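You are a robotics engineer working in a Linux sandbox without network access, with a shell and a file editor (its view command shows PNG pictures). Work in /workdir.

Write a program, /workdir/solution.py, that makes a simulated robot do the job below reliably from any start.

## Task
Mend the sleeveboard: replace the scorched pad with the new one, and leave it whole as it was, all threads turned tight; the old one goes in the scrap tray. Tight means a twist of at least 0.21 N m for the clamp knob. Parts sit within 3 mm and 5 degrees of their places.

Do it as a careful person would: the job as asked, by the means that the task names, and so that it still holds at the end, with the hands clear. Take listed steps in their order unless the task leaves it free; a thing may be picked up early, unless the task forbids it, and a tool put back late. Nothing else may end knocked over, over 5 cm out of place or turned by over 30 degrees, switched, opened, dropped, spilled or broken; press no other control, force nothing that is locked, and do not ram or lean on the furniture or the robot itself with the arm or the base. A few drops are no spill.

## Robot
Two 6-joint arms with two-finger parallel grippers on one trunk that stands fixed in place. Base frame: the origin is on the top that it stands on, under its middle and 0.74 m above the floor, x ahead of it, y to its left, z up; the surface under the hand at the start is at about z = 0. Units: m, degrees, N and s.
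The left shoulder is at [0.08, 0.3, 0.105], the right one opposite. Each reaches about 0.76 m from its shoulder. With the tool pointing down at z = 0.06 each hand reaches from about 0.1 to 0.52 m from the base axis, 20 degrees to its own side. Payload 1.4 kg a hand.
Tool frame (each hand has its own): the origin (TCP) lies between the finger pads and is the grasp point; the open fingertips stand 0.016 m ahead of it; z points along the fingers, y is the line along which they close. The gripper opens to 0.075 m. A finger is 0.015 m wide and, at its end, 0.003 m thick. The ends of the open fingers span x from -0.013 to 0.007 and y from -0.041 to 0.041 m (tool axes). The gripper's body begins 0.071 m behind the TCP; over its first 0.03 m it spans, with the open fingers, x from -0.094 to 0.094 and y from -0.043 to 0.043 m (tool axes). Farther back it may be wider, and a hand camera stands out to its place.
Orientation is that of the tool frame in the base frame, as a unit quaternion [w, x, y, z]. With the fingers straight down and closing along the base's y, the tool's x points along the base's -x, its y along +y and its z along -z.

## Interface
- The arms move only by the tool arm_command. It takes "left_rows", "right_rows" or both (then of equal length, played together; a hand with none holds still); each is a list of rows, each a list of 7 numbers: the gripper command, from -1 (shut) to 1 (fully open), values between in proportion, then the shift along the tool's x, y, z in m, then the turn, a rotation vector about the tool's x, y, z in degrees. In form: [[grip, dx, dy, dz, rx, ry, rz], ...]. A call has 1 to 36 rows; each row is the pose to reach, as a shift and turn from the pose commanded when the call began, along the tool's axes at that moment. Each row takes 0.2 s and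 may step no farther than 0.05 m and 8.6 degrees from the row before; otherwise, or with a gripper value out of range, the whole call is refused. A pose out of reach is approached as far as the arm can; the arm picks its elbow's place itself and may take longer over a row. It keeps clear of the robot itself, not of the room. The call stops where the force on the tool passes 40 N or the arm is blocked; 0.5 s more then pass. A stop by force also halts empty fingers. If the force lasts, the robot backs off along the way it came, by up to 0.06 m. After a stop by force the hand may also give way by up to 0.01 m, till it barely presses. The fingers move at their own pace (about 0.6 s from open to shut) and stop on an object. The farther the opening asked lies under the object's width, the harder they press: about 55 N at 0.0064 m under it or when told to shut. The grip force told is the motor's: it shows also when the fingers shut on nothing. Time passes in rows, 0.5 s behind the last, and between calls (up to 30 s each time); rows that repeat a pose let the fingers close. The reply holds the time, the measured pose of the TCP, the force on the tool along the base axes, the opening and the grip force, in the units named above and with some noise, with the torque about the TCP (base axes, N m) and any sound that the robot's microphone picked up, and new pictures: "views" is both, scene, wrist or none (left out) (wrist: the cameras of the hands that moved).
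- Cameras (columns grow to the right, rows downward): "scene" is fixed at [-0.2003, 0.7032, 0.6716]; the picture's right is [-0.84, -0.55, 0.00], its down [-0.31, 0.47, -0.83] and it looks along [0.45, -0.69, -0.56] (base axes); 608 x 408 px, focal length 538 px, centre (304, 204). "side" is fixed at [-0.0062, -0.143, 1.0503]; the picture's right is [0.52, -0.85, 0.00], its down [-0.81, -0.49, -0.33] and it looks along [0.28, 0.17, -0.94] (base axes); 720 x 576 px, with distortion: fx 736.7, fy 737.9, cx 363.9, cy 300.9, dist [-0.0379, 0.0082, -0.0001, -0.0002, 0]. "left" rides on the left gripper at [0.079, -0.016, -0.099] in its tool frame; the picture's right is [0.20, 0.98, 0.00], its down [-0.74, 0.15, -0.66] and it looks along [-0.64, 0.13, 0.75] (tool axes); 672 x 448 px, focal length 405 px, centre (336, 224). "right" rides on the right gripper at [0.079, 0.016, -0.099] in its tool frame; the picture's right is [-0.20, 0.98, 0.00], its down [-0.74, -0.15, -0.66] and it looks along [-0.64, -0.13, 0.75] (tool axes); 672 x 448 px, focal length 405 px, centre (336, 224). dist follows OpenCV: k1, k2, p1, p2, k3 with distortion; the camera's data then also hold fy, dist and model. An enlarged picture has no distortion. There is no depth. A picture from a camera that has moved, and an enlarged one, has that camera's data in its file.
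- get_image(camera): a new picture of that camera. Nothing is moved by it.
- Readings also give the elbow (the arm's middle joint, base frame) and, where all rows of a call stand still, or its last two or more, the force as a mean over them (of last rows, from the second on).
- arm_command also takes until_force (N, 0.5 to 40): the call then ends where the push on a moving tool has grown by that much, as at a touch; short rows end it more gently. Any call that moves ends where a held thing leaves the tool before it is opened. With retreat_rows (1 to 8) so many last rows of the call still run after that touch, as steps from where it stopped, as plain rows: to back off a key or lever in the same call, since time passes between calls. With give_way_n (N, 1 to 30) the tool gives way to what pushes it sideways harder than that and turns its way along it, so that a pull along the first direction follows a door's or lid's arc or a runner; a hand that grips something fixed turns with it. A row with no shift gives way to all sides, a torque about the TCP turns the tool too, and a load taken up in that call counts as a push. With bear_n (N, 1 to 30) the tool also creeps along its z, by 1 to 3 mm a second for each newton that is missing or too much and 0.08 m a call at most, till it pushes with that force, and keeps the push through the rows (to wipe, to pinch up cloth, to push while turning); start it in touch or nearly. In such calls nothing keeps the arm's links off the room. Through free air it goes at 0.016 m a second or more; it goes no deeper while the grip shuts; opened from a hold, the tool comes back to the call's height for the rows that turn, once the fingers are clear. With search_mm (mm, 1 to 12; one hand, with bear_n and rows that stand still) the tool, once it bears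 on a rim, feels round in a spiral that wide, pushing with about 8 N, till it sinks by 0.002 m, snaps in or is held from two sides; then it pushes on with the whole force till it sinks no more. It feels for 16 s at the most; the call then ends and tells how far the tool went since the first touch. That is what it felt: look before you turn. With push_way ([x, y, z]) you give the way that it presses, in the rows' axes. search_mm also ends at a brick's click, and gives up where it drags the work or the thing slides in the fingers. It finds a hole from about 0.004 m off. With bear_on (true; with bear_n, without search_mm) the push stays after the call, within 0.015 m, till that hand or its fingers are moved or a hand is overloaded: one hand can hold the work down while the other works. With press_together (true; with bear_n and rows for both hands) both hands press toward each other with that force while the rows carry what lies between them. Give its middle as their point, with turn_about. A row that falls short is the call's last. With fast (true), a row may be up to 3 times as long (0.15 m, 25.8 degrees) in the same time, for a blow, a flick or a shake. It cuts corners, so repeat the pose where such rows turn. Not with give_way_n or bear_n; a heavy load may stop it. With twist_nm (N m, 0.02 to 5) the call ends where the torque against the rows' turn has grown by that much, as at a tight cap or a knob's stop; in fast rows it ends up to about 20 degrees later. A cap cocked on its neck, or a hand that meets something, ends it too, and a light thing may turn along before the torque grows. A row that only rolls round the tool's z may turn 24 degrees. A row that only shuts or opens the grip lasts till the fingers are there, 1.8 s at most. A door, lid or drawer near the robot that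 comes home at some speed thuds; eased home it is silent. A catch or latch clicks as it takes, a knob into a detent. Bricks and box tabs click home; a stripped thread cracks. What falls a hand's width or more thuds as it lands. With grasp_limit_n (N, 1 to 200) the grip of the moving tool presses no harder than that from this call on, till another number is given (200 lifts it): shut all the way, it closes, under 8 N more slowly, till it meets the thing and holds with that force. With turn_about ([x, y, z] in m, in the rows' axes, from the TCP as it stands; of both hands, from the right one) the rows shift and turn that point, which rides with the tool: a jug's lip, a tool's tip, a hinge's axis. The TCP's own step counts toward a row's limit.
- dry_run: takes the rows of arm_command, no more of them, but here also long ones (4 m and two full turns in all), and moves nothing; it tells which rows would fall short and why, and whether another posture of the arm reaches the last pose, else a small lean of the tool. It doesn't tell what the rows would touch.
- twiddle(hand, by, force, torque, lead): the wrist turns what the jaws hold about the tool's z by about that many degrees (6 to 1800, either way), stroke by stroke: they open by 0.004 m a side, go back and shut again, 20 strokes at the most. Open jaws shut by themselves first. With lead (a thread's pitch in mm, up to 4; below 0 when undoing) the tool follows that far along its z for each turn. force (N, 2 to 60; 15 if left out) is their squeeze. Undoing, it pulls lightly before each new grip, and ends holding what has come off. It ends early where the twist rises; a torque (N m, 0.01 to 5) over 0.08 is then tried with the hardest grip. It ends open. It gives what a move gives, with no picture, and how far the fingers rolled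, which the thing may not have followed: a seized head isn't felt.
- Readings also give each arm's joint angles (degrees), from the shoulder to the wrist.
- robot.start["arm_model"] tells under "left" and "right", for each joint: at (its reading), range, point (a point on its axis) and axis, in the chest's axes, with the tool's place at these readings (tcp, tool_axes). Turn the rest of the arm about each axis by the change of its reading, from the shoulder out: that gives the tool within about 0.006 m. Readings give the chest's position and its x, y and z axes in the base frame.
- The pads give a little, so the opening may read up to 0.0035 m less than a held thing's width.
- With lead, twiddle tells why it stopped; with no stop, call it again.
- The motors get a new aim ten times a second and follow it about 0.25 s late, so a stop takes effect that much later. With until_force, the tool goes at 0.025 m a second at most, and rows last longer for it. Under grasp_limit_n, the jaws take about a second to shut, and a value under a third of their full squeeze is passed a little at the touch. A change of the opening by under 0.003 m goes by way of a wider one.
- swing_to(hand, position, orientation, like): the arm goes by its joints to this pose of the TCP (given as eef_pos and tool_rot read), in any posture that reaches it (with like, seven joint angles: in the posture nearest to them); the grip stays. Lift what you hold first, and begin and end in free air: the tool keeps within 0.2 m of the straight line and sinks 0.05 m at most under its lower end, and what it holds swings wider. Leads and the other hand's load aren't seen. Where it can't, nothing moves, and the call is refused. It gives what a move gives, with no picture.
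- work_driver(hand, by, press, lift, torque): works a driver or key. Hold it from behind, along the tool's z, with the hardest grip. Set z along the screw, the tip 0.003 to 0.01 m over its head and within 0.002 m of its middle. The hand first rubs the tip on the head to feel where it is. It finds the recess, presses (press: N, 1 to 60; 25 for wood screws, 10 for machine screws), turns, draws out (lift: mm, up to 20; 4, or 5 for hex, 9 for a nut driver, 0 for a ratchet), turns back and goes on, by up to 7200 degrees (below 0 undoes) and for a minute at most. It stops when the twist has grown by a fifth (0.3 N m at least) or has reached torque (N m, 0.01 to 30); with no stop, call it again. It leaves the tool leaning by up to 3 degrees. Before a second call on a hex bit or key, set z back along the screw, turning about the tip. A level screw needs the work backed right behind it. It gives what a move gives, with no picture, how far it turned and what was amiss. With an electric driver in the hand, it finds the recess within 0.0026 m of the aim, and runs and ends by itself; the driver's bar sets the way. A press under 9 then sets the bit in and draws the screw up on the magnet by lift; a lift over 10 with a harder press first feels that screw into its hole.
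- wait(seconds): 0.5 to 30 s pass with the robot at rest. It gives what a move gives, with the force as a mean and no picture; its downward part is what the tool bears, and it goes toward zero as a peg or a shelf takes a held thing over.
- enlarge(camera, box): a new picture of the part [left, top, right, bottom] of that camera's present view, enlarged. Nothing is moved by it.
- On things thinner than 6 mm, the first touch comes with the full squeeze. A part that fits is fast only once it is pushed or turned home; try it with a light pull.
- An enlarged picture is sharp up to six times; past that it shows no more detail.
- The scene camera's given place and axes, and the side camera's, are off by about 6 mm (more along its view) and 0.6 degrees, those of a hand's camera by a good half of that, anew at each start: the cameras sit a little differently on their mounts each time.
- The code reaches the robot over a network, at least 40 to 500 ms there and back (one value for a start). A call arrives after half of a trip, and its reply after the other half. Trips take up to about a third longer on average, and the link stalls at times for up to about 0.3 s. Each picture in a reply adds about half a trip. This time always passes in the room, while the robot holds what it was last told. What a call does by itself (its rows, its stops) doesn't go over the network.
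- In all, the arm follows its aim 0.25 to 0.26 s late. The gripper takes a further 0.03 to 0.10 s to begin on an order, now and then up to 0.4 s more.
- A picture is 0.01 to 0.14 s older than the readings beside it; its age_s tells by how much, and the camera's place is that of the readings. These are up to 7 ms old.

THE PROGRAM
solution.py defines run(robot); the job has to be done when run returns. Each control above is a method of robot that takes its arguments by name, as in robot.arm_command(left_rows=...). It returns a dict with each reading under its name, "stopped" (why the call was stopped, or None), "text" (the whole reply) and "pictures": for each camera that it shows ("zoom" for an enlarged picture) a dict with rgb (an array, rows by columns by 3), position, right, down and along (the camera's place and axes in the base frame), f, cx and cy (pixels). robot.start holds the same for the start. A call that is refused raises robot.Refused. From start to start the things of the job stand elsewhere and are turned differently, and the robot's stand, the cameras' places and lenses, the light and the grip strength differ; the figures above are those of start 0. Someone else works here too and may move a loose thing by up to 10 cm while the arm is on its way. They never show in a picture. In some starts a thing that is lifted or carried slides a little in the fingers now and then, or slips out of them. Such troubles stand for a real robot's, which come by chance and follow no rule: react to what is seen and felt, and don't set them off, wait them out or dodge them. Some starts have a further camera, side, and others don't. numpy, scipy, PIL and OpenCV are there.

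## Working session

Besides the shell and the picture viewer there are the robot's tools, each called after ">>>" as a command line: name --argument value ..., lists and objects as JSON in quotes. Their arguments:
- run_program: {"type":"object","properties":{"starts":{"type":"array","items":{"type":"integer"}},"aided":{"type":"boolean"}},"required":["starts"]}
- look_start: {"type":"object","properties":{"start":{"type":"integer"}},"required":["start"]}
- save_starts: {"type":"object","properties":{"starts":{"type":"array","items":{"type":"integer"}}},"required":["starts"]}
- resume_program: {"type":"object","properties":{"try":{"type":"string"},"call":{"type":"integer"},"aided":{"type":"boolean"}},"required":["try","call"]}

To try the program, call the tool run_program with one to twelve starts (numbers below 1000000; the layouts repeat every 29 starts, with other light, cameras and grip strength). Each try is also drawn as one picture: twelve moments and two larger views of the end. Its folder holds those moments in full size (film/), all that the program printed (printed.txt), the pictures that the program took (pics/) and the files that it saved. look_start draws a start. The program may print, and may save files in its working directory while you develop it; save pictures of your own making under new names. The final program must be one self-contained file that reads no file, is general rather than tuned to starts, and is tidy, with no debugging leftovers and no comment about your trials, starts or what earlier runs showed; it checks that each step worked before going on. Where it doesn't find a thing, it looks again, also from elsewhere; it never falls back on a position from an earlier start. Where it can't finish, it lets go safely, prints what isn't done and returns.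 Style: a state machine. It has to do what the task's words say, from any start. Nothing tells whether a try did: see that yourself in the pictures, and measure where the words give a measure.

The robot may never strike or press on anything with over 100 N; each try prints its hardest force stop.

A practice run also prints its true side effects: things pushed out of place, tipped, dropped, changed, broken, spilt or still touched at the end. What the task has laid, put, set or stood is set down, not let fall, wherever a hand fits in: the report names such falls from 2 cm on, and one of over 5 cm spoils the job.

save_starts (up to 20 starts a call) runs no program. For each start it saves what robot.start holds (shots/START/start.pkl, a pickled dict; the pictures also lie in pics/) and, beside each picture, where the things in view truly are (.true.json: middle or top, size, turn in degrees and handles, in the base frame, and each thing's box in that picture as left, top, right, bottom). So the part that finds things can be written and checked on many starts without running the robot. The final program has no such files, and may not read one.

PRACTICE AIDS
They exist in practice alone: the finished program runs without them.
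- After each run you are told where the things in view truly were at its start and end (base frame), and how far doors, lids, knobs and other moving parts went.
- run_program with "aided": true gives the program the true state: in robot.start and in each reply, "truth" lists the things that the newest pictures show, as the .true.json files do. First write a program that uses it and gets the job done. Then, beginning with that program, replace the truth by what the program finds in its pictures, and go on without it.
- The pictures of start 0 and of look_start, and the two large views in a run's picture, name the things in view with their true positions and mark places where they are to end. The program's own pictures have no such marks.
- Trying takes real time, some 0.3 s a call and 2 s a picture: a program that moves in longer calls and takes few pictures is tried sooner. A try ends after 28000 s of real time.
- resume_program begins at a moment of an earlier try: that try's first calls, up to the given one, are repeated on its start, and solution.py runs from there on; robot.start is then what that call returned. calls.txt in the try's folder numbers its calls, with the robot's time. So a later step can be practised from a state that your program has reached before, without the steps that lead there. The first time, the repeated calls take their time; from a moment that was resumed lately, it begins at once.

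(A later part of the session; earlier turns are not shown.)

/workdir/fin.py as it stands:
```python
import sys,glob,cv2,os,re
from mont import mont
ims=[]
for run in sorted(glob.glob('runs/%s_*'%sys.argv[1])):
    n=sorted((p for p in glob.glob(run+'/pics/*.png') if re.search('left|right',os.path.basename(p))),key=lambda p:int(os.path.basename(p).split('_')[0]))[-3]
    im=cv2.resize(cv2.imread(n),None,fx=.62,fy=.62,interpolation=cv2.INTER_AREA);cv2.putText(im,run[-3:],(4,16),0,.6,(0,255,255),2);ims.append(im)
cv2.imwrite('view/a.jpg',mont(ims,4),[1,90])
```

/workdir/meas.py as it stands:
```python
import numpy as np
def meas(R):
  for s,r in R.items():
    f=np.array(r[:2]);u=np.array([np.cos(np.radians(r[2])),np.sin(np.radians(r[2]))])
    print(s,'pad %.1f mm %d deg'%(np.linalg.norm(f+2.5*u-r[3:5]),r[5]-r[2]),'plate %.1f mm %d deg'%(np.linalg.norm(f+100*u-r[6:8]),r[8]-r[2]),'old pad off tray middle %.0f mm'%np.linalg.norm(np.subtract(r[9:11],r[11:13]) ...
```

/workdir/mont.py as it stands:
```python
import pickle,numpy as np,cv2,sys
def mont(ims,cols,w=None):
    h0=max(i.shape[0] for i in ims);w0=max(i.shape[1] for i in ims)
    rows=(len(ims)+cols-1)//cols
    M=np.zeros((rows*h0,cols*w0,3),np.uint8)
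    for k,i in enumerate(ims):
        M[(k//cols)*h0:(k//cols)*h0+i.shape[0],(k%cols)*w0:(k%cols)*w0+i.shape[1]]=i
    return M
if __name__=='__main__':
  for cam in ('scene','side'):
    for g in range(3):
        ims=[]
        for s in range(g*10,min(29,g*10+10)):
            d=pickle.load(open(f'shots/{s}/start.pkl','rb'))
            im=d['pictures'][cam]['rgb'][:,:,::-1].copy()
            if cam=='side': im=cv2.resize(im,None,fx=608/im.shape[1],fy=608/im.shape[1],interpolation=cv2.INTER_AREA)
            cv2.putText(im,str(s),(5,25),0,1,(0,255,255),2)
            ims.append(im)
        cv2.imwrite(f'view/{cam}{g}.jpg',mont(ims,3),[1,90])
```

>>> run_program --starts '[424,425,426,427,428,429,430,431,432,433]'

```text
start 424: the program ran to its end; ended at 1600 s after 775 calls; force stops 0; side effects: none; picture: runs/033_start424/film.png
truly, at the start (base frame, m): sleeveboard frame middle [0.132, 0.034, 0.06], turned -94.0 degrees; new pad middle [0.307, 0.344, 0.008], turned 67.0 degrees; clamp plate middle [0.125, -0.065, 0.107], turned -94.0 degrees; clamp knob middle [0.127, -0.035, 0.122], turned -94.0 degrees; clamp knob middle [0.122, -0.095, 0.122], turned -94.0 degrees; scorched pad middle [0.132, 0.032, 0.093], turned -94.0 degrees; scrap tray top [0.342, -0.052, 0.004], turned -100.0 degrees; insulating board middle [0.364, -0.434, 0.014], turned -90.0 degrees; heating element middle [0.442, -0.443, 0.045], turned -90.0 degrees; plate rest middle [0.323, -0.461, 0.006], turned -90.0 degrees; mica sheet middle [0.286, -0.443, 0.014], turned -90.0 degrees; pressure plate middle [0.208, -0.434, 0.021], turned -90.0 degrees; scrap tray middle [0.342, -0.052, 0.013], turned -100.0 degrees; sleeveboard leaflet middle [0.554, -0.035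, 0.133], turned -89.0 degrees; ceramic sleeve middle [0.406, -0.61, 0.03], turned -90.0 degrees; brass thumb nut middle [0.35, -0.61, 0.017], turned -90.0 degrees
truly, at the end (base frame, m): sleeveboard frame middle [0.132, 0.034, 0.06], turned -94.0 degrees; new pad middle [0.134, 0.032, 0.093], turned -95.0 degrees; clamp plate middle [0.125, -0.066, 0.107], turned -93.0 degrees; clamp knob middle [0.127, -0.036, 0.122], turned -33.0 degrees; clamp knob middle [0.123, -0.096, 0.122], turned -109.0 degrees; scorched pad middle [0.343, -0.052, 0.012], turned -100.0 degrees; scrap tray top [0.342, -0.052, 0.004], turned -100.0 degrees; pressure plate middle [0.208, -0.434, 0.021], turned -90.0 degrees; mica sheet middle [0.286, -0.443, 0.014], turned -90.0 degrees; plate rest middle [0.323, -0.461, 0.006], turned -90.0 degrees; insulating board middle [0.364, -0.434, 0.014], turned -90.0 degrees; heating element middle [0.442, -0.443, 0.045], turned -90.0 degrees; brass thumb nut middle [0.35, -0.61, 0.017], turned -90.0 degrees; ceramic sleeve middle [0.406, -0.61, 0.03], turned -90.0 degrees; ceramic sleeve middle [0.406, -0.655, 0.03], turned -90.0 degrees; soleplate middle [0.233, -0.705, 0.04], turned -90.0 degrees
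The sleeveboard is mended.

start 425: the program ran to its end; ended at 1701 s after 777 calls; force stops 0; side effects: none; picture: runs/033_start425/film.png
truly, at the start (base frame, m): sleeveboard frame middle [0.167, -0.02, 0.06], turned -74.0 degrees; new pad middle [0.32, 0.313, 0.008], turned -152.0 degrees; clamp plate middle [0.194, -0.117, 0.107], turned -74.0 degrees; clamp knob middle [0.186, -0.088, 0.122], turned -74.0 degrees; clamp knob middle [0.202, -0.146, 0.122], turned -74.0 degrees; scorched pad middle [0.168, -0.023, 0.093], turned -74.0 degrees; scrap tray top [0.408, -0.107, 0.004], turned -97.0 degrees; scrap tray middle [0.408, -0.107, 0.013], turned -97.0 degrees; insulating board middle [0.414, -0.484, 0.014], turned -90.0 degrees; mica sheet middle [0.336, -0.493, 0.014], turned -90.0 degrees; plate rest middle [0.373, -0.511, 0.006], turned -90.0 degrees; heating element middle [0.492, -0.493, 0.045], turned -90.0 degrees; pressure plate middle [0.258, -0.484, 0.021], turned -90.0 degrees; sleeveboard leaflet middle [0.633, 0.131, 0.133], turned -85.0 degrees; brass thumb nut middle [0.4, -0.66, 0.017], turned -90.0 degrees; ceramic sleeve middle [0.456, -0.66, 0.03], turned -90.0 degrees
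truly, at the end (base frame, m): sleeveboard frame middle [0.168, -0.02, 0.06], turned -75.0 degrees; new pad middle [0.169, -0.023, 0.093], turned -75.0 degrees; clamp plate middle [0.195, -0.117, 0.107], turned -75.0 degrees; clamp knob middle [0.186, -0.088, 0.122], turned 38.0 degrees; clamp knob middle [0.202, -0.146, 0.122], turned 41.0 degrees; scorched pad middle [0.409, -0.106, 0.012], turned -98.0 degrees; scrap tray top [0.408, -0.107, 0.004], turned -97.0 degrees; pressure plate middle [0.258, -0.484, 0.021], turned -90.0 degrees; mica sheet middle [0.336, -0.493, 0.014], turned -90.0 degrees; plate rest middle [0.373, -0.511, 0.006], turned -90.0 degrees; insulating board middle [0.414, -0.484, 0.014], turned -90.0 degrees; heating element middle [0.492, -0.493, 0.045], turned -90.0 degrees; brass thumb nut middle [0.4, -0.66, 0.017], turned -90.0 degrees; ceramic sleeve middle [0.456, -0.66, 0.03], turned -90.0 degrees; ceramic sleeve middle [0.456, -0.705, 0.03], turned -90.0 degrees; soleplate middle [0.283, -0.755, 0.04], turned -90.0 degrees
The sleeveboard is mended.

start 426: the program ran to its end; ended at 2243 s after 1040 calls; force stops 0; side effects: none; picture: runs/033_start426/film.png
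truly, at the start (base frame, m): sleeveboard frame middle [0.259, 0.063, 0.06], turned -109.0 degrees; new pad middle [0.415, 0.261, 0.008], turned -86.0 degrees; clamp plate middle [0.227, -0.032, 0.107], turned -109.0 degrees; clamp knob middle [0.236, -0.004, 0.122], turned -109.0 degrees; clamp knob middle [0.217, -0.06, 0.122], turned -109.0 degrees; scorched pad middle [0.258, 0.06, 0.093], turned -109.0 degrees; scrap tray top [0.426, -0.12, 0.004], turned -90.0 degrees; scrap tray middle [0.426, -0.12, 0.013], turned -90.0 degrees; insulating board middle [0.414, -0.484, 0.014], turned -90.0 degrees; mica sheet middle [0.336, -0.493, 0.014], turned -90.0 degrees; plate rest middle [0.373, -0.511, 0.006], turned -90.0 degrees; heating element middle [0.492, -0.493, 0.045], turned -90.0 degrees; pressure plate middle [0.258, -0.484, 0.021], turned -90.0 degrees; sleeveboard leaflet middle [0.608, 0.064, 0.133], turned -91.0 degrees; brass thumb nut middle [0.4, -0.66, 0.017], turned -90.0 degrees; ceramic sleeve middle [0.456, -0.66, 0.03], turned -90.0 degrees
truly, at the end (base frame, m): sleeveboard frame middle [0.258, 0.063, 0.06], turned -108.0 degrees; new pad middle [0.257, 0.061, 0.093], turned -108.0 degrees; clamp plate middle [0.226, -0.032, 0.107], turned -108.0 degrees; clamp knob middle [0.236, -0.004, 0.122], turned -160.0 degrees; clamp knob middle [0.217, -0.06, 0.122], turned -63.0 degrees; scorched pad middle [0.432, -0.118, 0.012], turned -90.0 degrees; scrap tray top [0.432, -0.118, 0.004], turned -91.0 degrees; pressure plate middle [0.258, -0.484, 0.021], turned -90.0 degrees; mica sheet middle [0.336, -0.493, 0.014], turned -90.0 degrees; plate rest middle [0.373, -0.511, 0.006], turned -90.0 degrees; insulating board middle [0.414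, -0.484, 0.014], turned -90.0 degrees; heating element middle [0.492, -0.493, 0.045], turned -90.0 degrees; brass thumb nut middle [0.4, -0.66, 0.017], turned -90.0 degrees; ceramic sleeve middle [0.456, -0.66, 0.03], turned -90.0 degrees; ceramic sleeve middle [0.456, -0.705, 0.03], turned -90.0 degrees; soleplate middle [0.283, -0.755, 0.04], turned -90.0 degrees
Trouble: the right hand stopped in row 12 (right hand): the held thing left the tool; the commanded pose is now the measured one.
Trouble: the plate had to be drawn clear.
Trouble: the left hand could not be lifted: stopped in row 9 (left hand): the held thing left the tool; the commanded pose is now the measured one.
Trouble: the left hand is held up beside the plate.
Trouble: the plate had to be drawn clear.
Trouble: the second knob is not seen where it was.
The sleeveboard is mended.

start 427: the program ran to its end; ended at 1955 s after 815 calls; force stops 0; side effects: none; picture: runs/033_start427/film.png
truly, at the start (base frame, m): sleeveboard frame middle [0.181, 0.04, 0.06], turned -66.0 degrees; new pad middle [0.412, 0.276, 0.008], turned -119.0 degrees; clamp plate middle [0.221, -0.051, 0.107], turned -66.0 degrees; clamp knob middle [0.209, -0.024, 0.122], turned -66.0 degrees; clamp knob middle [0.233, -0.079, 0.122], turned -66.0 degrees; scorched pad middle [0.182, 0.038, 0.093], turned -66.0 degrees; scrap tray top [0.405, -0.081, 0.004], turned -91.0 degrees; insulating board middle [0.414, -0.434, 0.014], turned -90.0 degrees; mica sheet middle [0.336, -0.443, 0.014], turned -90.0 degrees; plate rest middle [0.373, -0.461, 0.006], turned -90.0 degrees; heating element middle [0.492, -0.443, 0.045], turned -90.0 degrees; pressure plate middle [0.258, -0.434, 0.021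], turned -90.0 degrees; scrap tray middle [0.405, -0.081, 0.013], turned -91.0 degrees; brass thumb nut middle [0.4, -0.61, 0.017], turned -90.0 degrees; ceramic sleeve middle [0.456, -0.61, 0.03], turned -90.0 degrees; sleeveboard leaflet middle [0.629, 0.031, 0.133], turned -91.0 degrees
truly, at the end (base frame, m): sleeveboard frame middle [0.182, 0.04, 0.06], turned -66.0 degrees; new pad middle [0.183, 0.038, 0.093], turned -66.0 degrees; clamp plate middle [0.222, -0.05, 0.107], turned -66.0 degrees; clamp knob middle [0.21, -0.024, 0.122], turned 153.0 degrees; clamp knob middle [0.234, -0.079, 0.122], turned -29.0 degrees; scorched pad middle [0.41, -0.072, 0.012], turned -92.0 degrees; scrap tray top [0.405, -0.081, 0.004], turned -92.0 degrees; pressure plate middle [0.258, -0.434, 0.021], turned -90.0 degrees; mica sheet middle [0.336, -0.443, 0.014], turned -90.0 degrees; plate rest middle [0.373, -0.461, 0.006], turned -90.0 degrees; insulating board middle [0.414, -0.434, 0.014], turned -90.0 degrees; heating element middle [0.492, -0.443, 0.045], turned -90.0 degrees; brass thumb nut middle [0.4, -0.61, 0.017], turned -90.0 degrees; ceramic sleeve middle [0.456, -0.61, 0.03], turned -90.0 degrees; ceramic sleeve middle [0.456, -0.655, 0.03], turned -90.0 degrees; soleplate middle [0.283, -0.705, 0.04], turned -90.0 degrees
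The sleeveboard is mended.

start 428: the program ran to its end; ended at 1854 s after 946 calls; force stops 0; side effects: none; picture: runs/033_start428/film.png
truly, at the start (base frame, m): sleeveboard frame middle [0.199, -0.062, 0.06], turned -120.0 degrees; new pad middle [0.367, 0.238, 0.008], turned -175.0 degrees; clamp plate middle [0.148, -0.149, 0.107], turned -120.0 degrees; clamp knob middle [0.163, -0.123, 0.122], turned -120.0 degrees; clamp knob middle [0.133, -0.175, 0.122], turned -120.0 degrees; scorched pad middle [0.197, -0.064, 0.093], turned -120.0 degrees; scrap tray top [0.437, -0.086, 0.004], turned -78.0 degrees; insulating board middle [0.414, -0.384, 0.014], turned -90.0 degrees; mica sheet middle [0.336, -0.393, 0.014], turned -90.0 degrees; plate rest middle [0.373, -0.411, 0.006], turned -90.0 degrees; heating element middle [0.492, -0.393, 0.045], turned -90.0 degrees; pressure plate middle [0.258, -0.384, 0.021], turned -90.0 degrees; scrap tray middle [0.437, -0.086, 0.013], turned -78.0 degrees; sleeveboard leaflet middle [0.651, 0.208, 0.133], turned -91.0 degrees; brass thumb nut middle [0.4, -0.56, 0.017], turned -90.0 degrees; ceramic sleeve middle [0.456, -0.56, 0.03], turned -90.0 degrees
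truly, at the end (base frame, m): sleeveboard frame middle [0.197, -0.062, 0.06], turned -120.0 degrees; new pad middle [0.196, -0.064, 0.093], turned -120.0 degrees; clamp plate middle [0.147, -0.15, 0.107], turned -120.0 degrees; clamp knob middle [0.162, -0.123, 0.122], turned 0.0 degrees; clamp knob middle [0.131, -0.174, 0.122], turned -67.0 degrees; scorched pad middle [0.436, -0.087, 0.012], turned -77.0 degrees; scrap tray top [0.437, -0.086, 0.004], turned -78.0 degrees; pressure plate middle [0.258, -0.384, 0.021], turned -90.0 degrees; mica sheet middle [0.336, -0.393, 0.014], turned -90.0 degrees; plate rest middle [0.373, -0.411, 0.006], turned -90.0 degrees; insulating board middle [0.414, -0.384, 0.014], turned -90.0 degrees; brass thumb nut middle [0.4, -0.56, 0.017], turned -90.0 degrees; soleplate middle [0.283, -0.655, 0.04], turned -90.0 degrees; ceramic sleeve middle [0.456, -0.56, 0.03], turned -90.0 degrees; heating element middle [0.492, -0.393, 0.045], turned -90.0 degrees; ceramic sleeve middle [0.456, -0.605, 0.03], turned -90.0 degrees
Trouble: the right hand stopped in row 8 (right hand): the held thing left the tool; the commanded pose is now the measured one.
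Trouble: the plate is not seen where it was.
The sleeveboard is mended.

start 429: the program ran to its end; ended at 1649 s after 752 calls; force stops 0; side effects: none; picture: runs/033_start429/film.png
truly, at the start (base frame, m): sleeveboard frame middle [0.151, 0.035, 0.06], turned -90.0 degrees; new pad middle [0.257, 0.477, 0.008], turned 80.0 degrees; clamp plate middle [0.151, -0.065, 0.107], turned -90.0 degrees; clamp knob middle [0.151, -0.035, 0.122], turned -90.0 degrees; clamp knob middle [0.151, -0.095, 0.122], turned -90.0 degrees; scorched pad middle [0.151, 0.032, 0.093], turned -90.0 degrees; scrap tray top [0.358, -0.085, 0.004], turned -89.0 degrees; insulating board middle [0.364, -0.384, 0.014], turned -90.0 degrees; heating element middle [0.442, -0.393, 0.045], turned -90.0 degrees; plate rest middle [0.323, -0.411, 0.006], turned -90.0 degrees; mica sheet middle [0.286, -0.393, 0.014], turned -90.0 degrees; pressure plate middle [0.208, -0.384, 0.021], turned -90.0 degrees; sleeveboard leaflet middle [0.589, 0.147, 0.133], turned -92.0 degrees; scrap tray middle [0.358, -0.085, 0.013], turned -89.0 degrees; ceramic sleeve middle [0.406, -0.56, 0.03], turned -90.0 degrees; brass thumb nut middle [0.35, -0.56, 0.017], turned -90.0 degrees
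truly, at the end (base frame, m): sleeveboard frame middle [0.151, 0.034, 0.06], turned -90.0 degrees; new pad middle [0.152, 0.033, 0.093], turned -90.0 degrees; clamp plate middle [0.151, -0.066, 0.107], turned -88.0 degrees; clamp knob middle [0.151, -0.036, 0.122], turned -33.0 degrees; clamp knob middle [0.151, -0.096, 0.122], turned 15.0 degrees; scorched pad middle [0.358, -0.085, 0.012], turned -89.0 degrees; pressure plate middle [0.208, -0.384, 0.021], turned -90.0 degrees; mica sheet middle [0.286, -0.393, 0.014], turned -90.0 degrees; plate rest middle [0.323, -0.411, 0.006], turned -90.0 degrees; insulating board middle [0.364, -0.384, 0.014], turned -90.0 degrees; brass thumb nut middle [0.35, -0.56, 0.017], turned -90.0 degrees; ceramic sleeve middle [0.406, -0.56, 0.03], turned -90.0 degrees; heating element middle [0.442, -0.393, 0.045], turned -90.0 degrees; ceramic sleeve middle [0.406, -0.605, 0.03], turned -90.0 degrees; soleplate middle [0.233, -0.655, 0.04], turned -90.0 degrees; parts board middle [0.378, -0.66, 0.012], turned -90.0 degrees
The sleeveboard is mended.

start 430: the program ran to its end; ended at 1673 s after 761 calls; force stops 0; side effects: none; picture: runs/033_start430/film.png
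truly, at the start (base frame, m): sleeveboard frame middle [0.182, 0.047, 0.06], turned -115.0 degrees; new pad middle [0.347, 0.283, 0.008], turned -91.0 degrees; clamp plate middle [0.14, -0.043, 0.107], turned -115.0 degrees; clamp knob middle [0.153, -0.016, 0.122], turned -115.0 degrees; clamp knob middle [0.127, -0.071, 0.122], turned -115.0 degrees; scorched pad middle [0.181, 0.045, 0.093], turned -115.0 degrees; scrap tray top [0.391, -0.125, 0.004], turned -100.0 degrees; insulating board middle [0.364, -0.434, 0.014], turned -90.0 degrees; heating element middle [0.442, -0.443, 0.045], turned -90.0 degrees; scrap tray middle [0.391, -0.125, 0.013], turned -100.0 degrees; plate rest middle [0.323, -0.461, 0.006], turned -90.0 degrees; mica sheet middle [0.286, -0.443, 0.014], turned -90.0 degrees; pressure plate middle [0.208, -0.434, 0.021], turned -90.0 degrees; sleeveboard leaflet middle [0.601, 0.126, 0.133], turned -90.0 degrees; ceramic sleeve middle [0.406, -0.61, 0.03], turned -90.0 degrees; brass thumb nut middle [0.35, -0.61, 0.017], turned -90.0 degrees
truly, at the end (base frame, m): sleeveboard frame middle [0.183, 0.046, 0.06], turned -115.0 degrees; new pad middle [0.183, 0.044, 0.093], turned -115.0 degrees; clamp plate middle [0.141, -0.044, 0.107], turned -115.0 degrees; clamp knob middle [0.153, -0.017, 0.122], turned -74.0 degrees; clamp knob middle [0.127, -0.071, 0.122], turned -77.0 degrees; scorched pad middle [0.391, -0.125, 0.012], turned -100.0 degrees; scrap tray top [0.391, -0.125, 0.004], turned -100.0 degrees; pressure plate middle [0.208, -0.434, 0.021], turned -90.0 degrees; mica sheet middle [0.286, -0.443, 0.014], turned -90.0 degrees; plate rest middle [0.323, -0.461, 0.006], turned -90.0 degrees; insulating board middle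 [0.364, -0.434, 0.014], turned -90.0 degrees; heating element middle [0.442, -0.443, 0.045], turned -90.0 degrees; brass thumb nut middle [0.35, -0.61, 0.017], turned -90.0 degrees; ceramic sleeve middle [0.406, -0.61, 0.03], turned -90.0 degrees; ceramic sleeve middle [0.406, -0.655, 0.03], turned -90.0 degrees; soleplate middle [0.233, -0.705, 0.04], turned -90.0 degrees
The sleeveboard is mended.

start 431: the program ran to its end; ended at 1725 s after 776 calls; force stops 0; side effects: none; picture: runs/033_start431/film.png
truly, at the start (base frame, m): sleeveboard frame middle [0.219, -0.041, 0.06], turned -79.0 degrees; new pad middle [0.436, 0.235, 0.008], turned 79.0 degrees; clamp plate middle [0.239, -0.139, 0.107], turned -79.0 degrees; clamp knob middle [0.233, -0.109, 0.122], turned -79.0 degrees; clamp knob middle [0.245, -0.168, 0.122], turned -79.0 degrees; scorched pad middle [0.22, -0.043, 0.093], turned -79.0 degrees; scrap tray top [0.39, -0.271, 0.004], turned -85.0 degrees; scrap tray middle [0.39, -0.271, 0.013], turned -85.0 degrees; insulating board middle [0.414, -0.584, 0.014], turned -90.0 degrees; mica sheet middle [0.336, -0.593, 0.014], turned -90.0 degrees; plate rest middle [0.373, -0.611, 0.006], turned -90.0 degrees; heating element middle [0.492, -0.593, 0.045], turned -90.0 degrees; pressure plate middle [0.258, -0.584, 0.021], turned -90.0 degrees; sleeveboard leaflet middle [0.617, 0.013, 0.133], turned -89.0 degrees
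truly, at the end (base frame, m): sleeveboard frame middle [0.219, -0.041, 0.06], turned -79.0 degrees; new pad middle [0.221, -0.043, 0.093], turned -79.0 degrees; clamp plate middle [0.24, -0.14, 0.107], turned -79.0 degrees; clamp knob middle [0.233, -0.11, 0.122], turned 180.0 degrees; clamp knob middle [0.245, -0.169, 0.122], turned -125.0 degrees; scorched pad middle [0.391, -0.273, 0.012], turned -86.0 degrees; scrap tray top [0.39, -0.271, 0.004], turned -85.0 degrees; pressure plate middle [0.258, -0.584, 0.021], turned -90.0 degrees; mica sheet middle [0.336, -0.593, 0.014], turned -90.0 degrees; scrap tray middle [0.39, -0.271, 0.013], turned -85.0 degrees; plate rest middle [0.373, -0.611, 0.006], turned -90.0 degrees; insulating board middle [0.414, -0.584, 0.014], turned -90.0 degrees; heating element middle [0.492, -0.593, 0.045], turned -90.0 degrees; brass thumb nut middle [0.4, -0.76, 0.017], turned -90.0 degrees; ceramic sleeve middle [0.456, -0.76, 0.03], turned -90.0 degrees
The sleeveboard is mended.

start 432: the program ran to its end; ended at 1626 s after 779 calls; force stops 0; side effects: none; picture: runs/033_start432/film.png
truly, at the start (base frame, m): sleeveboard frame middle [0.242, -0.067, 0.06], turned -70.0 degrees; new pad middle [0.278, 0.215, 0.008], turned 13.0 degrees; clamp plate middle [0.276, -0.161, 0.107], turned -70.0 degrees; clamp knob middle [0.266, -0.133, 0.122], turned -70.0 degrees; clamp knob middle [0.287, -0.189, 0.122], turned -70.0 degrees; scorched pad middle [0.243, -0.07, 0.093], turned -70.0 degrees; scrap tray top [0.434, -0.105, 0.004], turned -93.0 degrees; insulating board middle [0.414, -0.484, 0.014], turned -90.0 degrees; scrap tray middle [0.434, -0.105, 0.013], turned -93.0 degrees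; mica sheet middle [0.336, -0.493, 0.014], turned -90.0 degrees; plate rest middle [0.373, -0.511, 0.006], turned -90.0 degrees; heating element middle [0.492, -0.493, 0.045], turned -90.0 degrees; pressure plate middle [0.258, -0.484, 0.021], turned -90.0 degrees; sleeveboard leaflet middle [0.632, 0.044, 0.133], turned -91.0 degrees; brass thumb nut middle [0.4, -0.66, 0.017], turned -90.0 degrees; ceramic sleeve middle [0.456, -0.66, 0.03], turned -90.0 degrees
truly, at the end (base frame, m): sleeveboard frame middle [0.242, -0.067, 0.06], turned -70.0 degrees; new pad middle [0.243, -0.069, 0.093], turned -70.0 degrees; clamp plate middle [0.277, -0.161, 0.107], turned -70.0 degrees; clamp knob middle [0.266, -0.133, 0.122], turned -16.0 degrees; clamp knob middle [0.287, -0.189, 0.122], turned 22.0 degrees; scorched pad middle [0.435, -0.108, 0.012], turned -94.0 degrees; scrap tray top [0.434, -0.105, 0.004], turned -93.0 degrees; pressure plate middle [0.258, -0.484, 0.021], turned -90.0 degrees; mica sheet middle [0.336, -0.493, 0.014], turned -90.0 degrees; plate rest middle [0.373, -0.511, 0.006], turned -90.0 degrees; insulating board middle [0.414, -0.484, 0.014], turned -90.0 degrees; heating element middle [0.492, -0.493, 0.045], turned -90.0 degrees; brass thumb nut middle [0.4, -0.66, 0.017], turned -90.0 degrees; ceramic sleeve middle [0.456, -0.66, 0.03], turned -90.0 degrees; ceramic sleeve middle [0.456, -0.705, 0.03], turned -90.0 degrees; soleplate middle [0.283, -0.755, 0.04], turned -90.0 degrees
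The sleeveboard is mended.

start 433: the program ran to its end; ended at 1936 s after 922 calls; force stops 0; side effects: none; picture: runs/033_start433/film.png
truly, at the start (base frame, m): sleeveboard frame middle [0.193, -0.073, 0.06], turned -101.0 degrees; new pad middle [0.479, 0.181, 0.008], turned 90.0 degrees; clamp plate middle [0.174, -0.171, 0.107], turned -101.0 degrees; clamp knob middle [0.18, -0.141, 0.122], turned -101.0 degrees; clamp knob middle [0.168, -0.2, 0.122], turned -101.0 degrees; scorched pad middle [0.193, -0.075, 0.093], turned -101.0 degrees; scrap tray top [0.351, -0.092, 0.004], turned -94.0 degrees; scrap tray middle [0.351, -0.092, 0.013], turned -94.0 degrees; sleeveboard leaflet middle [0.634, -0.124, 0.133], turned -88.0 degrees; insulating board middle [0.414, -0.584, 0.014], turned -90.0 degrees; mica sheet middle [0.336, -0.593, 0.014], turned -90.0 degrees; plate rest middle [0.373, -0.611, 0.006], turned -90.0 degrees; heating element middle [0.492, -0.593, 0.045], turned -90.0 degrees; pressure plate middle [0.258, -0.584, 0.021], turned -90.0 degrees
truly, at the end (base frame, m): sleeveboard frame middle [0.193, -0.073, 0.06], turned -101.0 degrees; new pad middle [0.193, -0.076, 0.093], turned -101.0 degrees; clamp plate middle [0.174, -0.172, 0.107], turned -101.0 degrees; clamp knob middle [0.179, -0.142, 0.122], turned 28.0 degrees; clamp knob middle [0.168, -0.201, 0.122], turned 136.0 degrees; scorched pad middle [0.35, -0.094, 0.012], turned -93.0 degrees; scrap tray top [0.351, -0.092, 0.004], turned -94.0 degrees; pressure plate middle [0.258, -0.584, 0.021], turned -90.0 degrees; mica sheet middle [0.336, -0.593, 0.014], turned -90.0 degrees; plate rest middle [0.373, -0.611, 0.006], turned -90.0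 degrees; insulating board middle [0.414, -0.584, 0.014], turned -90.0 degrees; heating element middle [0.492, -0.593, 0.045], turned -90.0 degrees; scrap tray middle [0.351, -0.092, 0.013], turned -94.0 degrees; brass thumb nut middle [0.4, -0.76, 0.017], turned -90.0 degrees; ceramic sleeve middle [0.456, -0.76, 0.03], turned -90.0 degrees
Trouble: the plate is not seen where it was.
The sleeveboard is mended.
```

```bash
cd /workdir && python3 -c "
from meas import meas
meas({
424:(132,34,-94,134,32,-95,125,-66,-93,343,-52,342,-52),
425:(168,-20,-75,169,-23,-75,195,-117,-75,409,-106,408,-107),
426:(258,63,-108,257,61,-108,226,-32,-108,432,-118,432,-118),
427:(182,40,-66,183,38,-66,222,-50,-66,410,-72,405,-81),
428:(197,-62,-120,196,-64,-120,147,-150,-120,436,-87,437,-86),
429:(151,34,-90,152,33,-90,151,-66,-88,358,-85,358,-85),
430:(183,46,-115,183,44,-115,141,-44,-115,391,-125,391,-125),
431:(219,-41,-79,221,-43,-79,240,-140,-79,391,-273,390,-271),
432:(242,-67,-70,243,-69,-70,277,-161,-70,435,-108,434,-105),
433:(193,-73,-101,193,-76,-101,174,-172,-101,350,-94,351,-92)})
" && python3 fin.py 033 && cat show.sh && cat pv2.py && cat runs/033_start426/printed.txt && grep -n -i "left the tool\|stopped" runs/033_start426/calls.txt | head -30; head -5 runs/033_start426/calls.txt
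```

```text
424 pad 2.2 mm -1 deg plate 0.2 mm 1 deg old pad off tray middle 1 mm
425 pad 0.7 mm 0 deg plate 1.2 mm 0 deg old pad off tray middle 1 mm
426 pad 0.4 mm 0 deg plate 1.1 mm 0 deg old pad off tray middle 0 mm
427 pad 0.3 mm 0 deg plate 1.5 mm 0 deg old pad off tray middle 10 mm
428 pad 0.3 mm 0 deg plate 1.4 mm 0 deg old pad off tray middle 1 mm
429 pad 1.8 mm 0 deg plate 0.0 mm 2 deg old pad off tray middle 0 mm
430 pad 1.1 mm 0 deg plate 0.7 mm 0 deg old pad off tray middle 0 mm
431 pad 1.6 mm 0 deg plate 2.1 mm 0 deg old pad off tray middle 2 mm
432 pad 0.4 mm 0 deg plate 0.8 mm 0 deg old pad off tray middle 3 mm
433 pad 0.7 mm 0 deg plate 0.8 mm 0 deg old pad off tray middle 2 mm
show () 
{ 
    grep -v '^$' $1/printed.txt | awk -v a=$2 -v b=$3 '{ if (match($0,/^\[[0-9]+/)) c=substr($0,2,RLENGTH-1)+0; if (c>=a && c<=b) print }' | sed 's/ cpu [0-9.]*$//; s/  */ /g' | cut -c1-${4:-170}
}
ctx () 
{ 
    grep -v '^$' runs/$1/printed.txt | grep -v -E 'jaws|STATE choose' | grep -m1 -B$3 -A$4 "$2" | sed 's/ cpu [0-9.]*$//; s/  */ /g' | cut -c1-${5:-150}
}
# pv2.py RUN CALL N [cols] [scale] [filter]: the N pictures taken from that call on
import sys,glob,cv2,os,re
from mont import mont
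def pics_from(run,call):
    calls=[l.split() for l in open(run+'/calls.txt') if re.match(r'\d+ ',l)]
    k=sum(1 for c in calls if c[-1]=='get_image' and int(c[0])<call)
    names=sorted((os.path.basename(p)[:-4] for p in glob.glob(run+'/pics/*.png') if not os.path.basename(p).startswith('000')),key=lambda n:int(n.split('_')[0]))
    return names[k:]
if __name__=='__main__':
    run=sorted(glob.glob('runs/*'+sys.argv[1]+'*'))[-1];fl=sys.argv[6] if len(sys.argv)>6 else ''
    names=[n for n in pics_from(run,int(sys.argv[2])) if re.search(fl,n)][:int(sys.argv[3])];cols=int(sys.argv[4]);sc=float(sys.argv[5]);ims=[]
    for n in names:
        im=cv2.imread(f'{run}/pics/{n}.png');im=cv2.resize(im,None,fx=sc*672/im.shape[1],fy=sc*672/im.shape[1],interpolation=cv2.INTER_AREA);cv2.putText(im,n,(4,16),0,.5,(0,255,255),1);ims.append(im)
    print(names);cv2.imwrite('view/a.jpg',mont(ims,cols),[1,90])
Trouble: the right hand stopped in row 12 (right hand): the held thing left the tool; the commanded pose is now the measured one.
Trouble: the plate had to be drawn clear.
Trouble: the left hand could not be lifted: stopped in row 9 (left hand): the held thing left the tool; the commanded pose is now the measured one.
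Trouble: the left hand is held up beside the plate.
Trouble: the plate had to be drawn clear.
Trouble: the second knob is not seen where it was.
The sleeveboard is mended.
1 2.6 s arm_command
2 4.4 s arm_command
3 6.6 s arm_command
4 7.8 s arm_command
5 10.0 s arm_command
```

View /workdir/view/a.jpg

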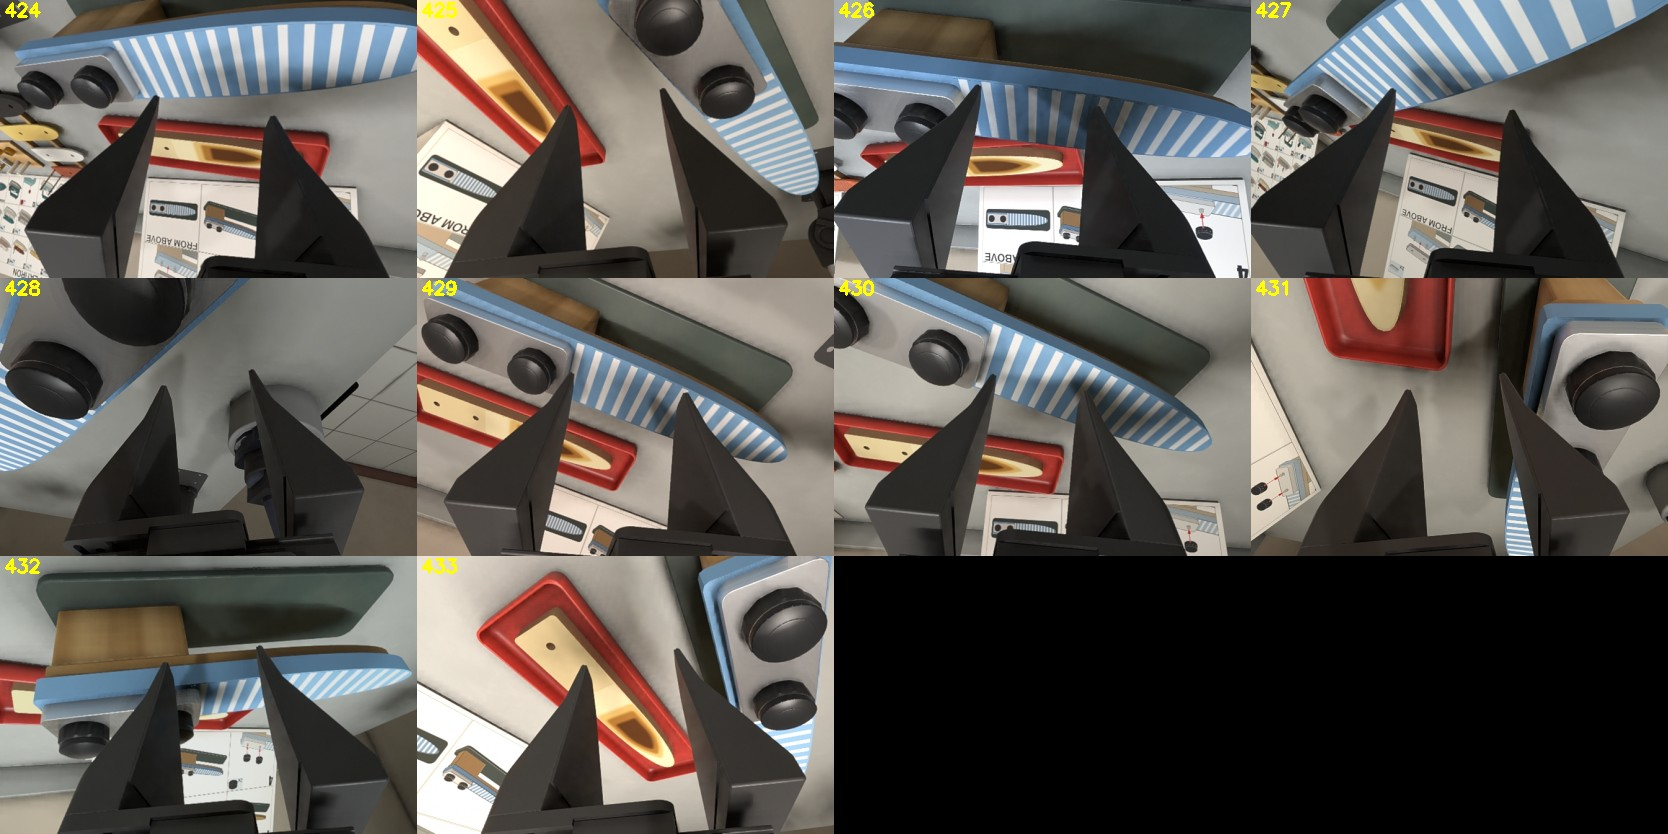

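View /workdir/runs/033_start426/film.png

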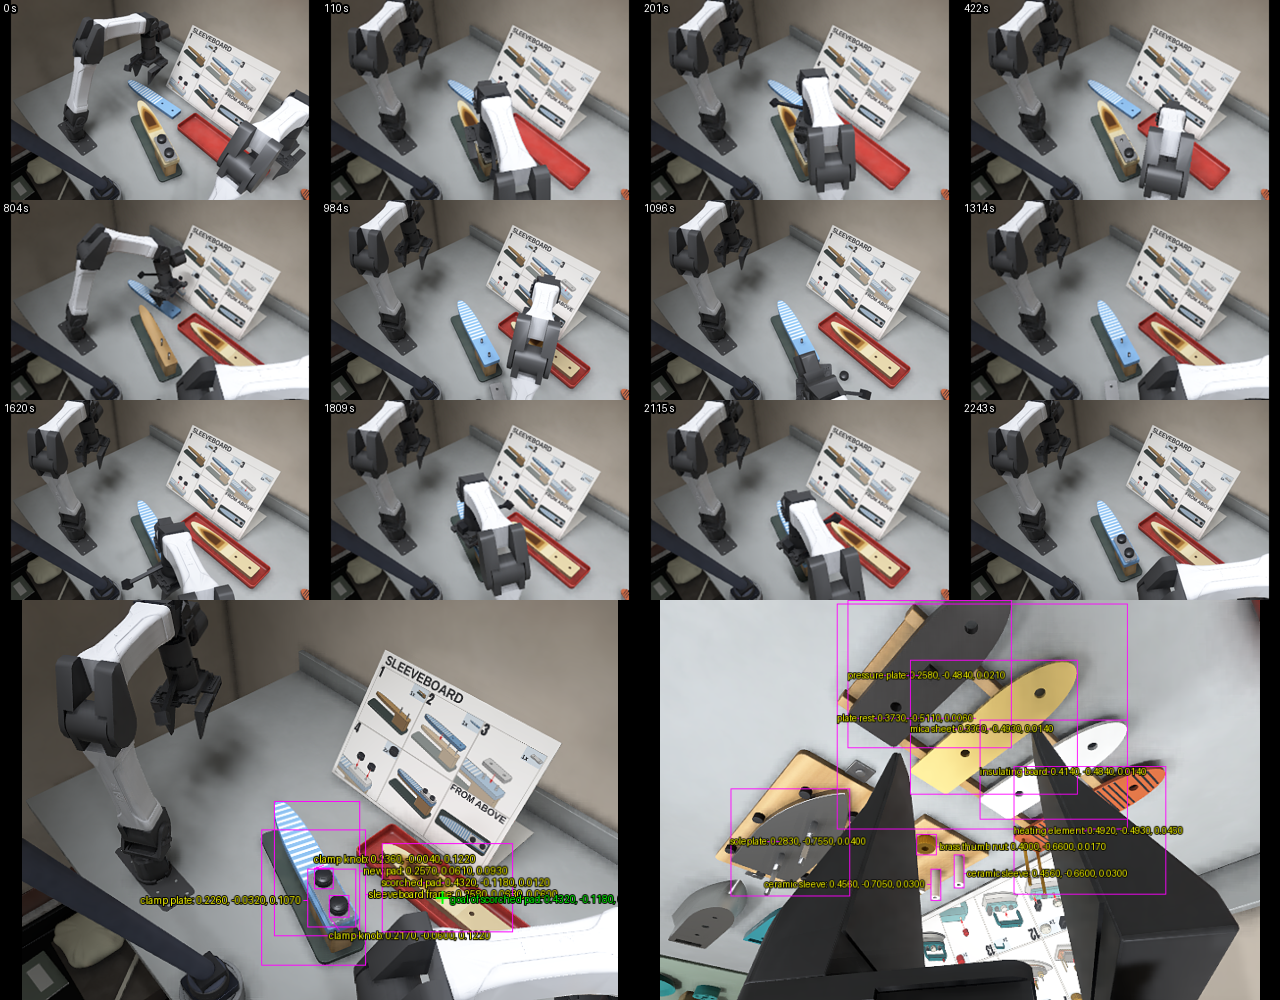

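```bash
cd /workdir && for d in runs/031_* runs/032_* runs/033_*; do n=$(grep -c Trouble $d/printed.txt); if [ $n -gt 0 ]; then echo "== $d"; grep Trouble $d/printed.txt | cut -c1-140; fi; done; echo; echo mended: $(grep -l "The sleeveboard is mended" runs/03[123]_*/printed.txt | wc -l) of $(ls -d runs/03[123]_* | wc -l); echo slips: $(cat runs/03[123]_*/printed.txt | grep -c "held thing left"); cmp solution.py lib_v2.py && python3 -m py_compile solution.py && echo compiled; grep -n -E "^(import|from) |open\(|np\.load|pickle|imread|imwrite|truth" solution.py; sed -n 1,25p solution.py
```

```text
== runs/031_start405
Trouble: the old pad has left the fingers.
== runs/032_start415
Trouble: the right hand could not be lifted: stopped in row 14 (right hand): the held thing left the tool; the commanded pose is now the mea
Trouble: the left hand could not be lifted: stopped in row 12 (left hand): the held thing left the tool; the commanded pose is now the measu
== runs/032_start416
Trouble: the plate is not seen where it was.
== runs/032_start418
Trouble: the first knob is not seen where it was.
== runs/032_start419
Trouble: the new pad is not seen where it was.
== runs/032_start420
Trouble: the fingers did not close on the second knob.
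== runs/032_start422
Trouble: the right hand does not get to its place.
== runs/032_start423
Trouble: the left hand could not be lifted: stopped in row 14 (left hand): the held thing left the tool; the commanded pose is now the measu
== runs/033_start426
Trouble: the right hand stopped in row 12 (right hand): the held thing left the tool; the commanded pose is now the measured one.
Trouble: the plate had to be drawn clear.
Trouble: the left hand could not be lifted: stopped in row 9 (left hand): the held thing left the tool; the commanded pose is now the measur
Trouble: the left hand is held up beside the plate.
Trouble: the plate had to be drawn clear.
Trouble: the second knob is not seen where it was.
== runs/033_start428
Trouble: the right hand stopped in row 8 (right hand): the held thing left the tool; the commanded pose is now the measured one.
Trouble: the plate is not seen where it was.
== runs/033_start433
Trouble: the plate is not seen where it was.

mended: 34 of 34
slips: 6
compiled
7:import itertools
8:from functools import cached_property, partial
10:import cv2
11:import numpy as np
12:from scipy.spatial import ConvexHull
13:from scipy.spatial.transform import Rotation
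1824:    def open(self):
1844:        self.open()
1900:                self.open()
1931:                self.open()
"""Mend the sleeveboard: swap the scorched pad for the new one and clamp it down again.

Every part is found by fitting its outline to the camera pictures. The same fits calibrate the arms, whose motors
tell the place of the hand only roughly. A state machine (class Job) takes the board apart and builds it up again;
each state checks its result and names the state that follows.
"""
import itertools
from functools import cached_property, partial

import cv2
import numpy as np
from scipy.spatial import ConvexHull
from scipy.spatial.transform import Rotation


# ---------------------------------------------------------------- poses (4 x 4 matrices, or stacks of them)

X, Y, Z = np.eye(3)
MM, DEG = 0.001, np.pi / 180


def rot(vector):
    vector = np.asarray(vector, float)
    return Rotation.from_rotvec(vector.reshape(-1, 3)).as_matrix().reshape(*vector.shape, 3)
```

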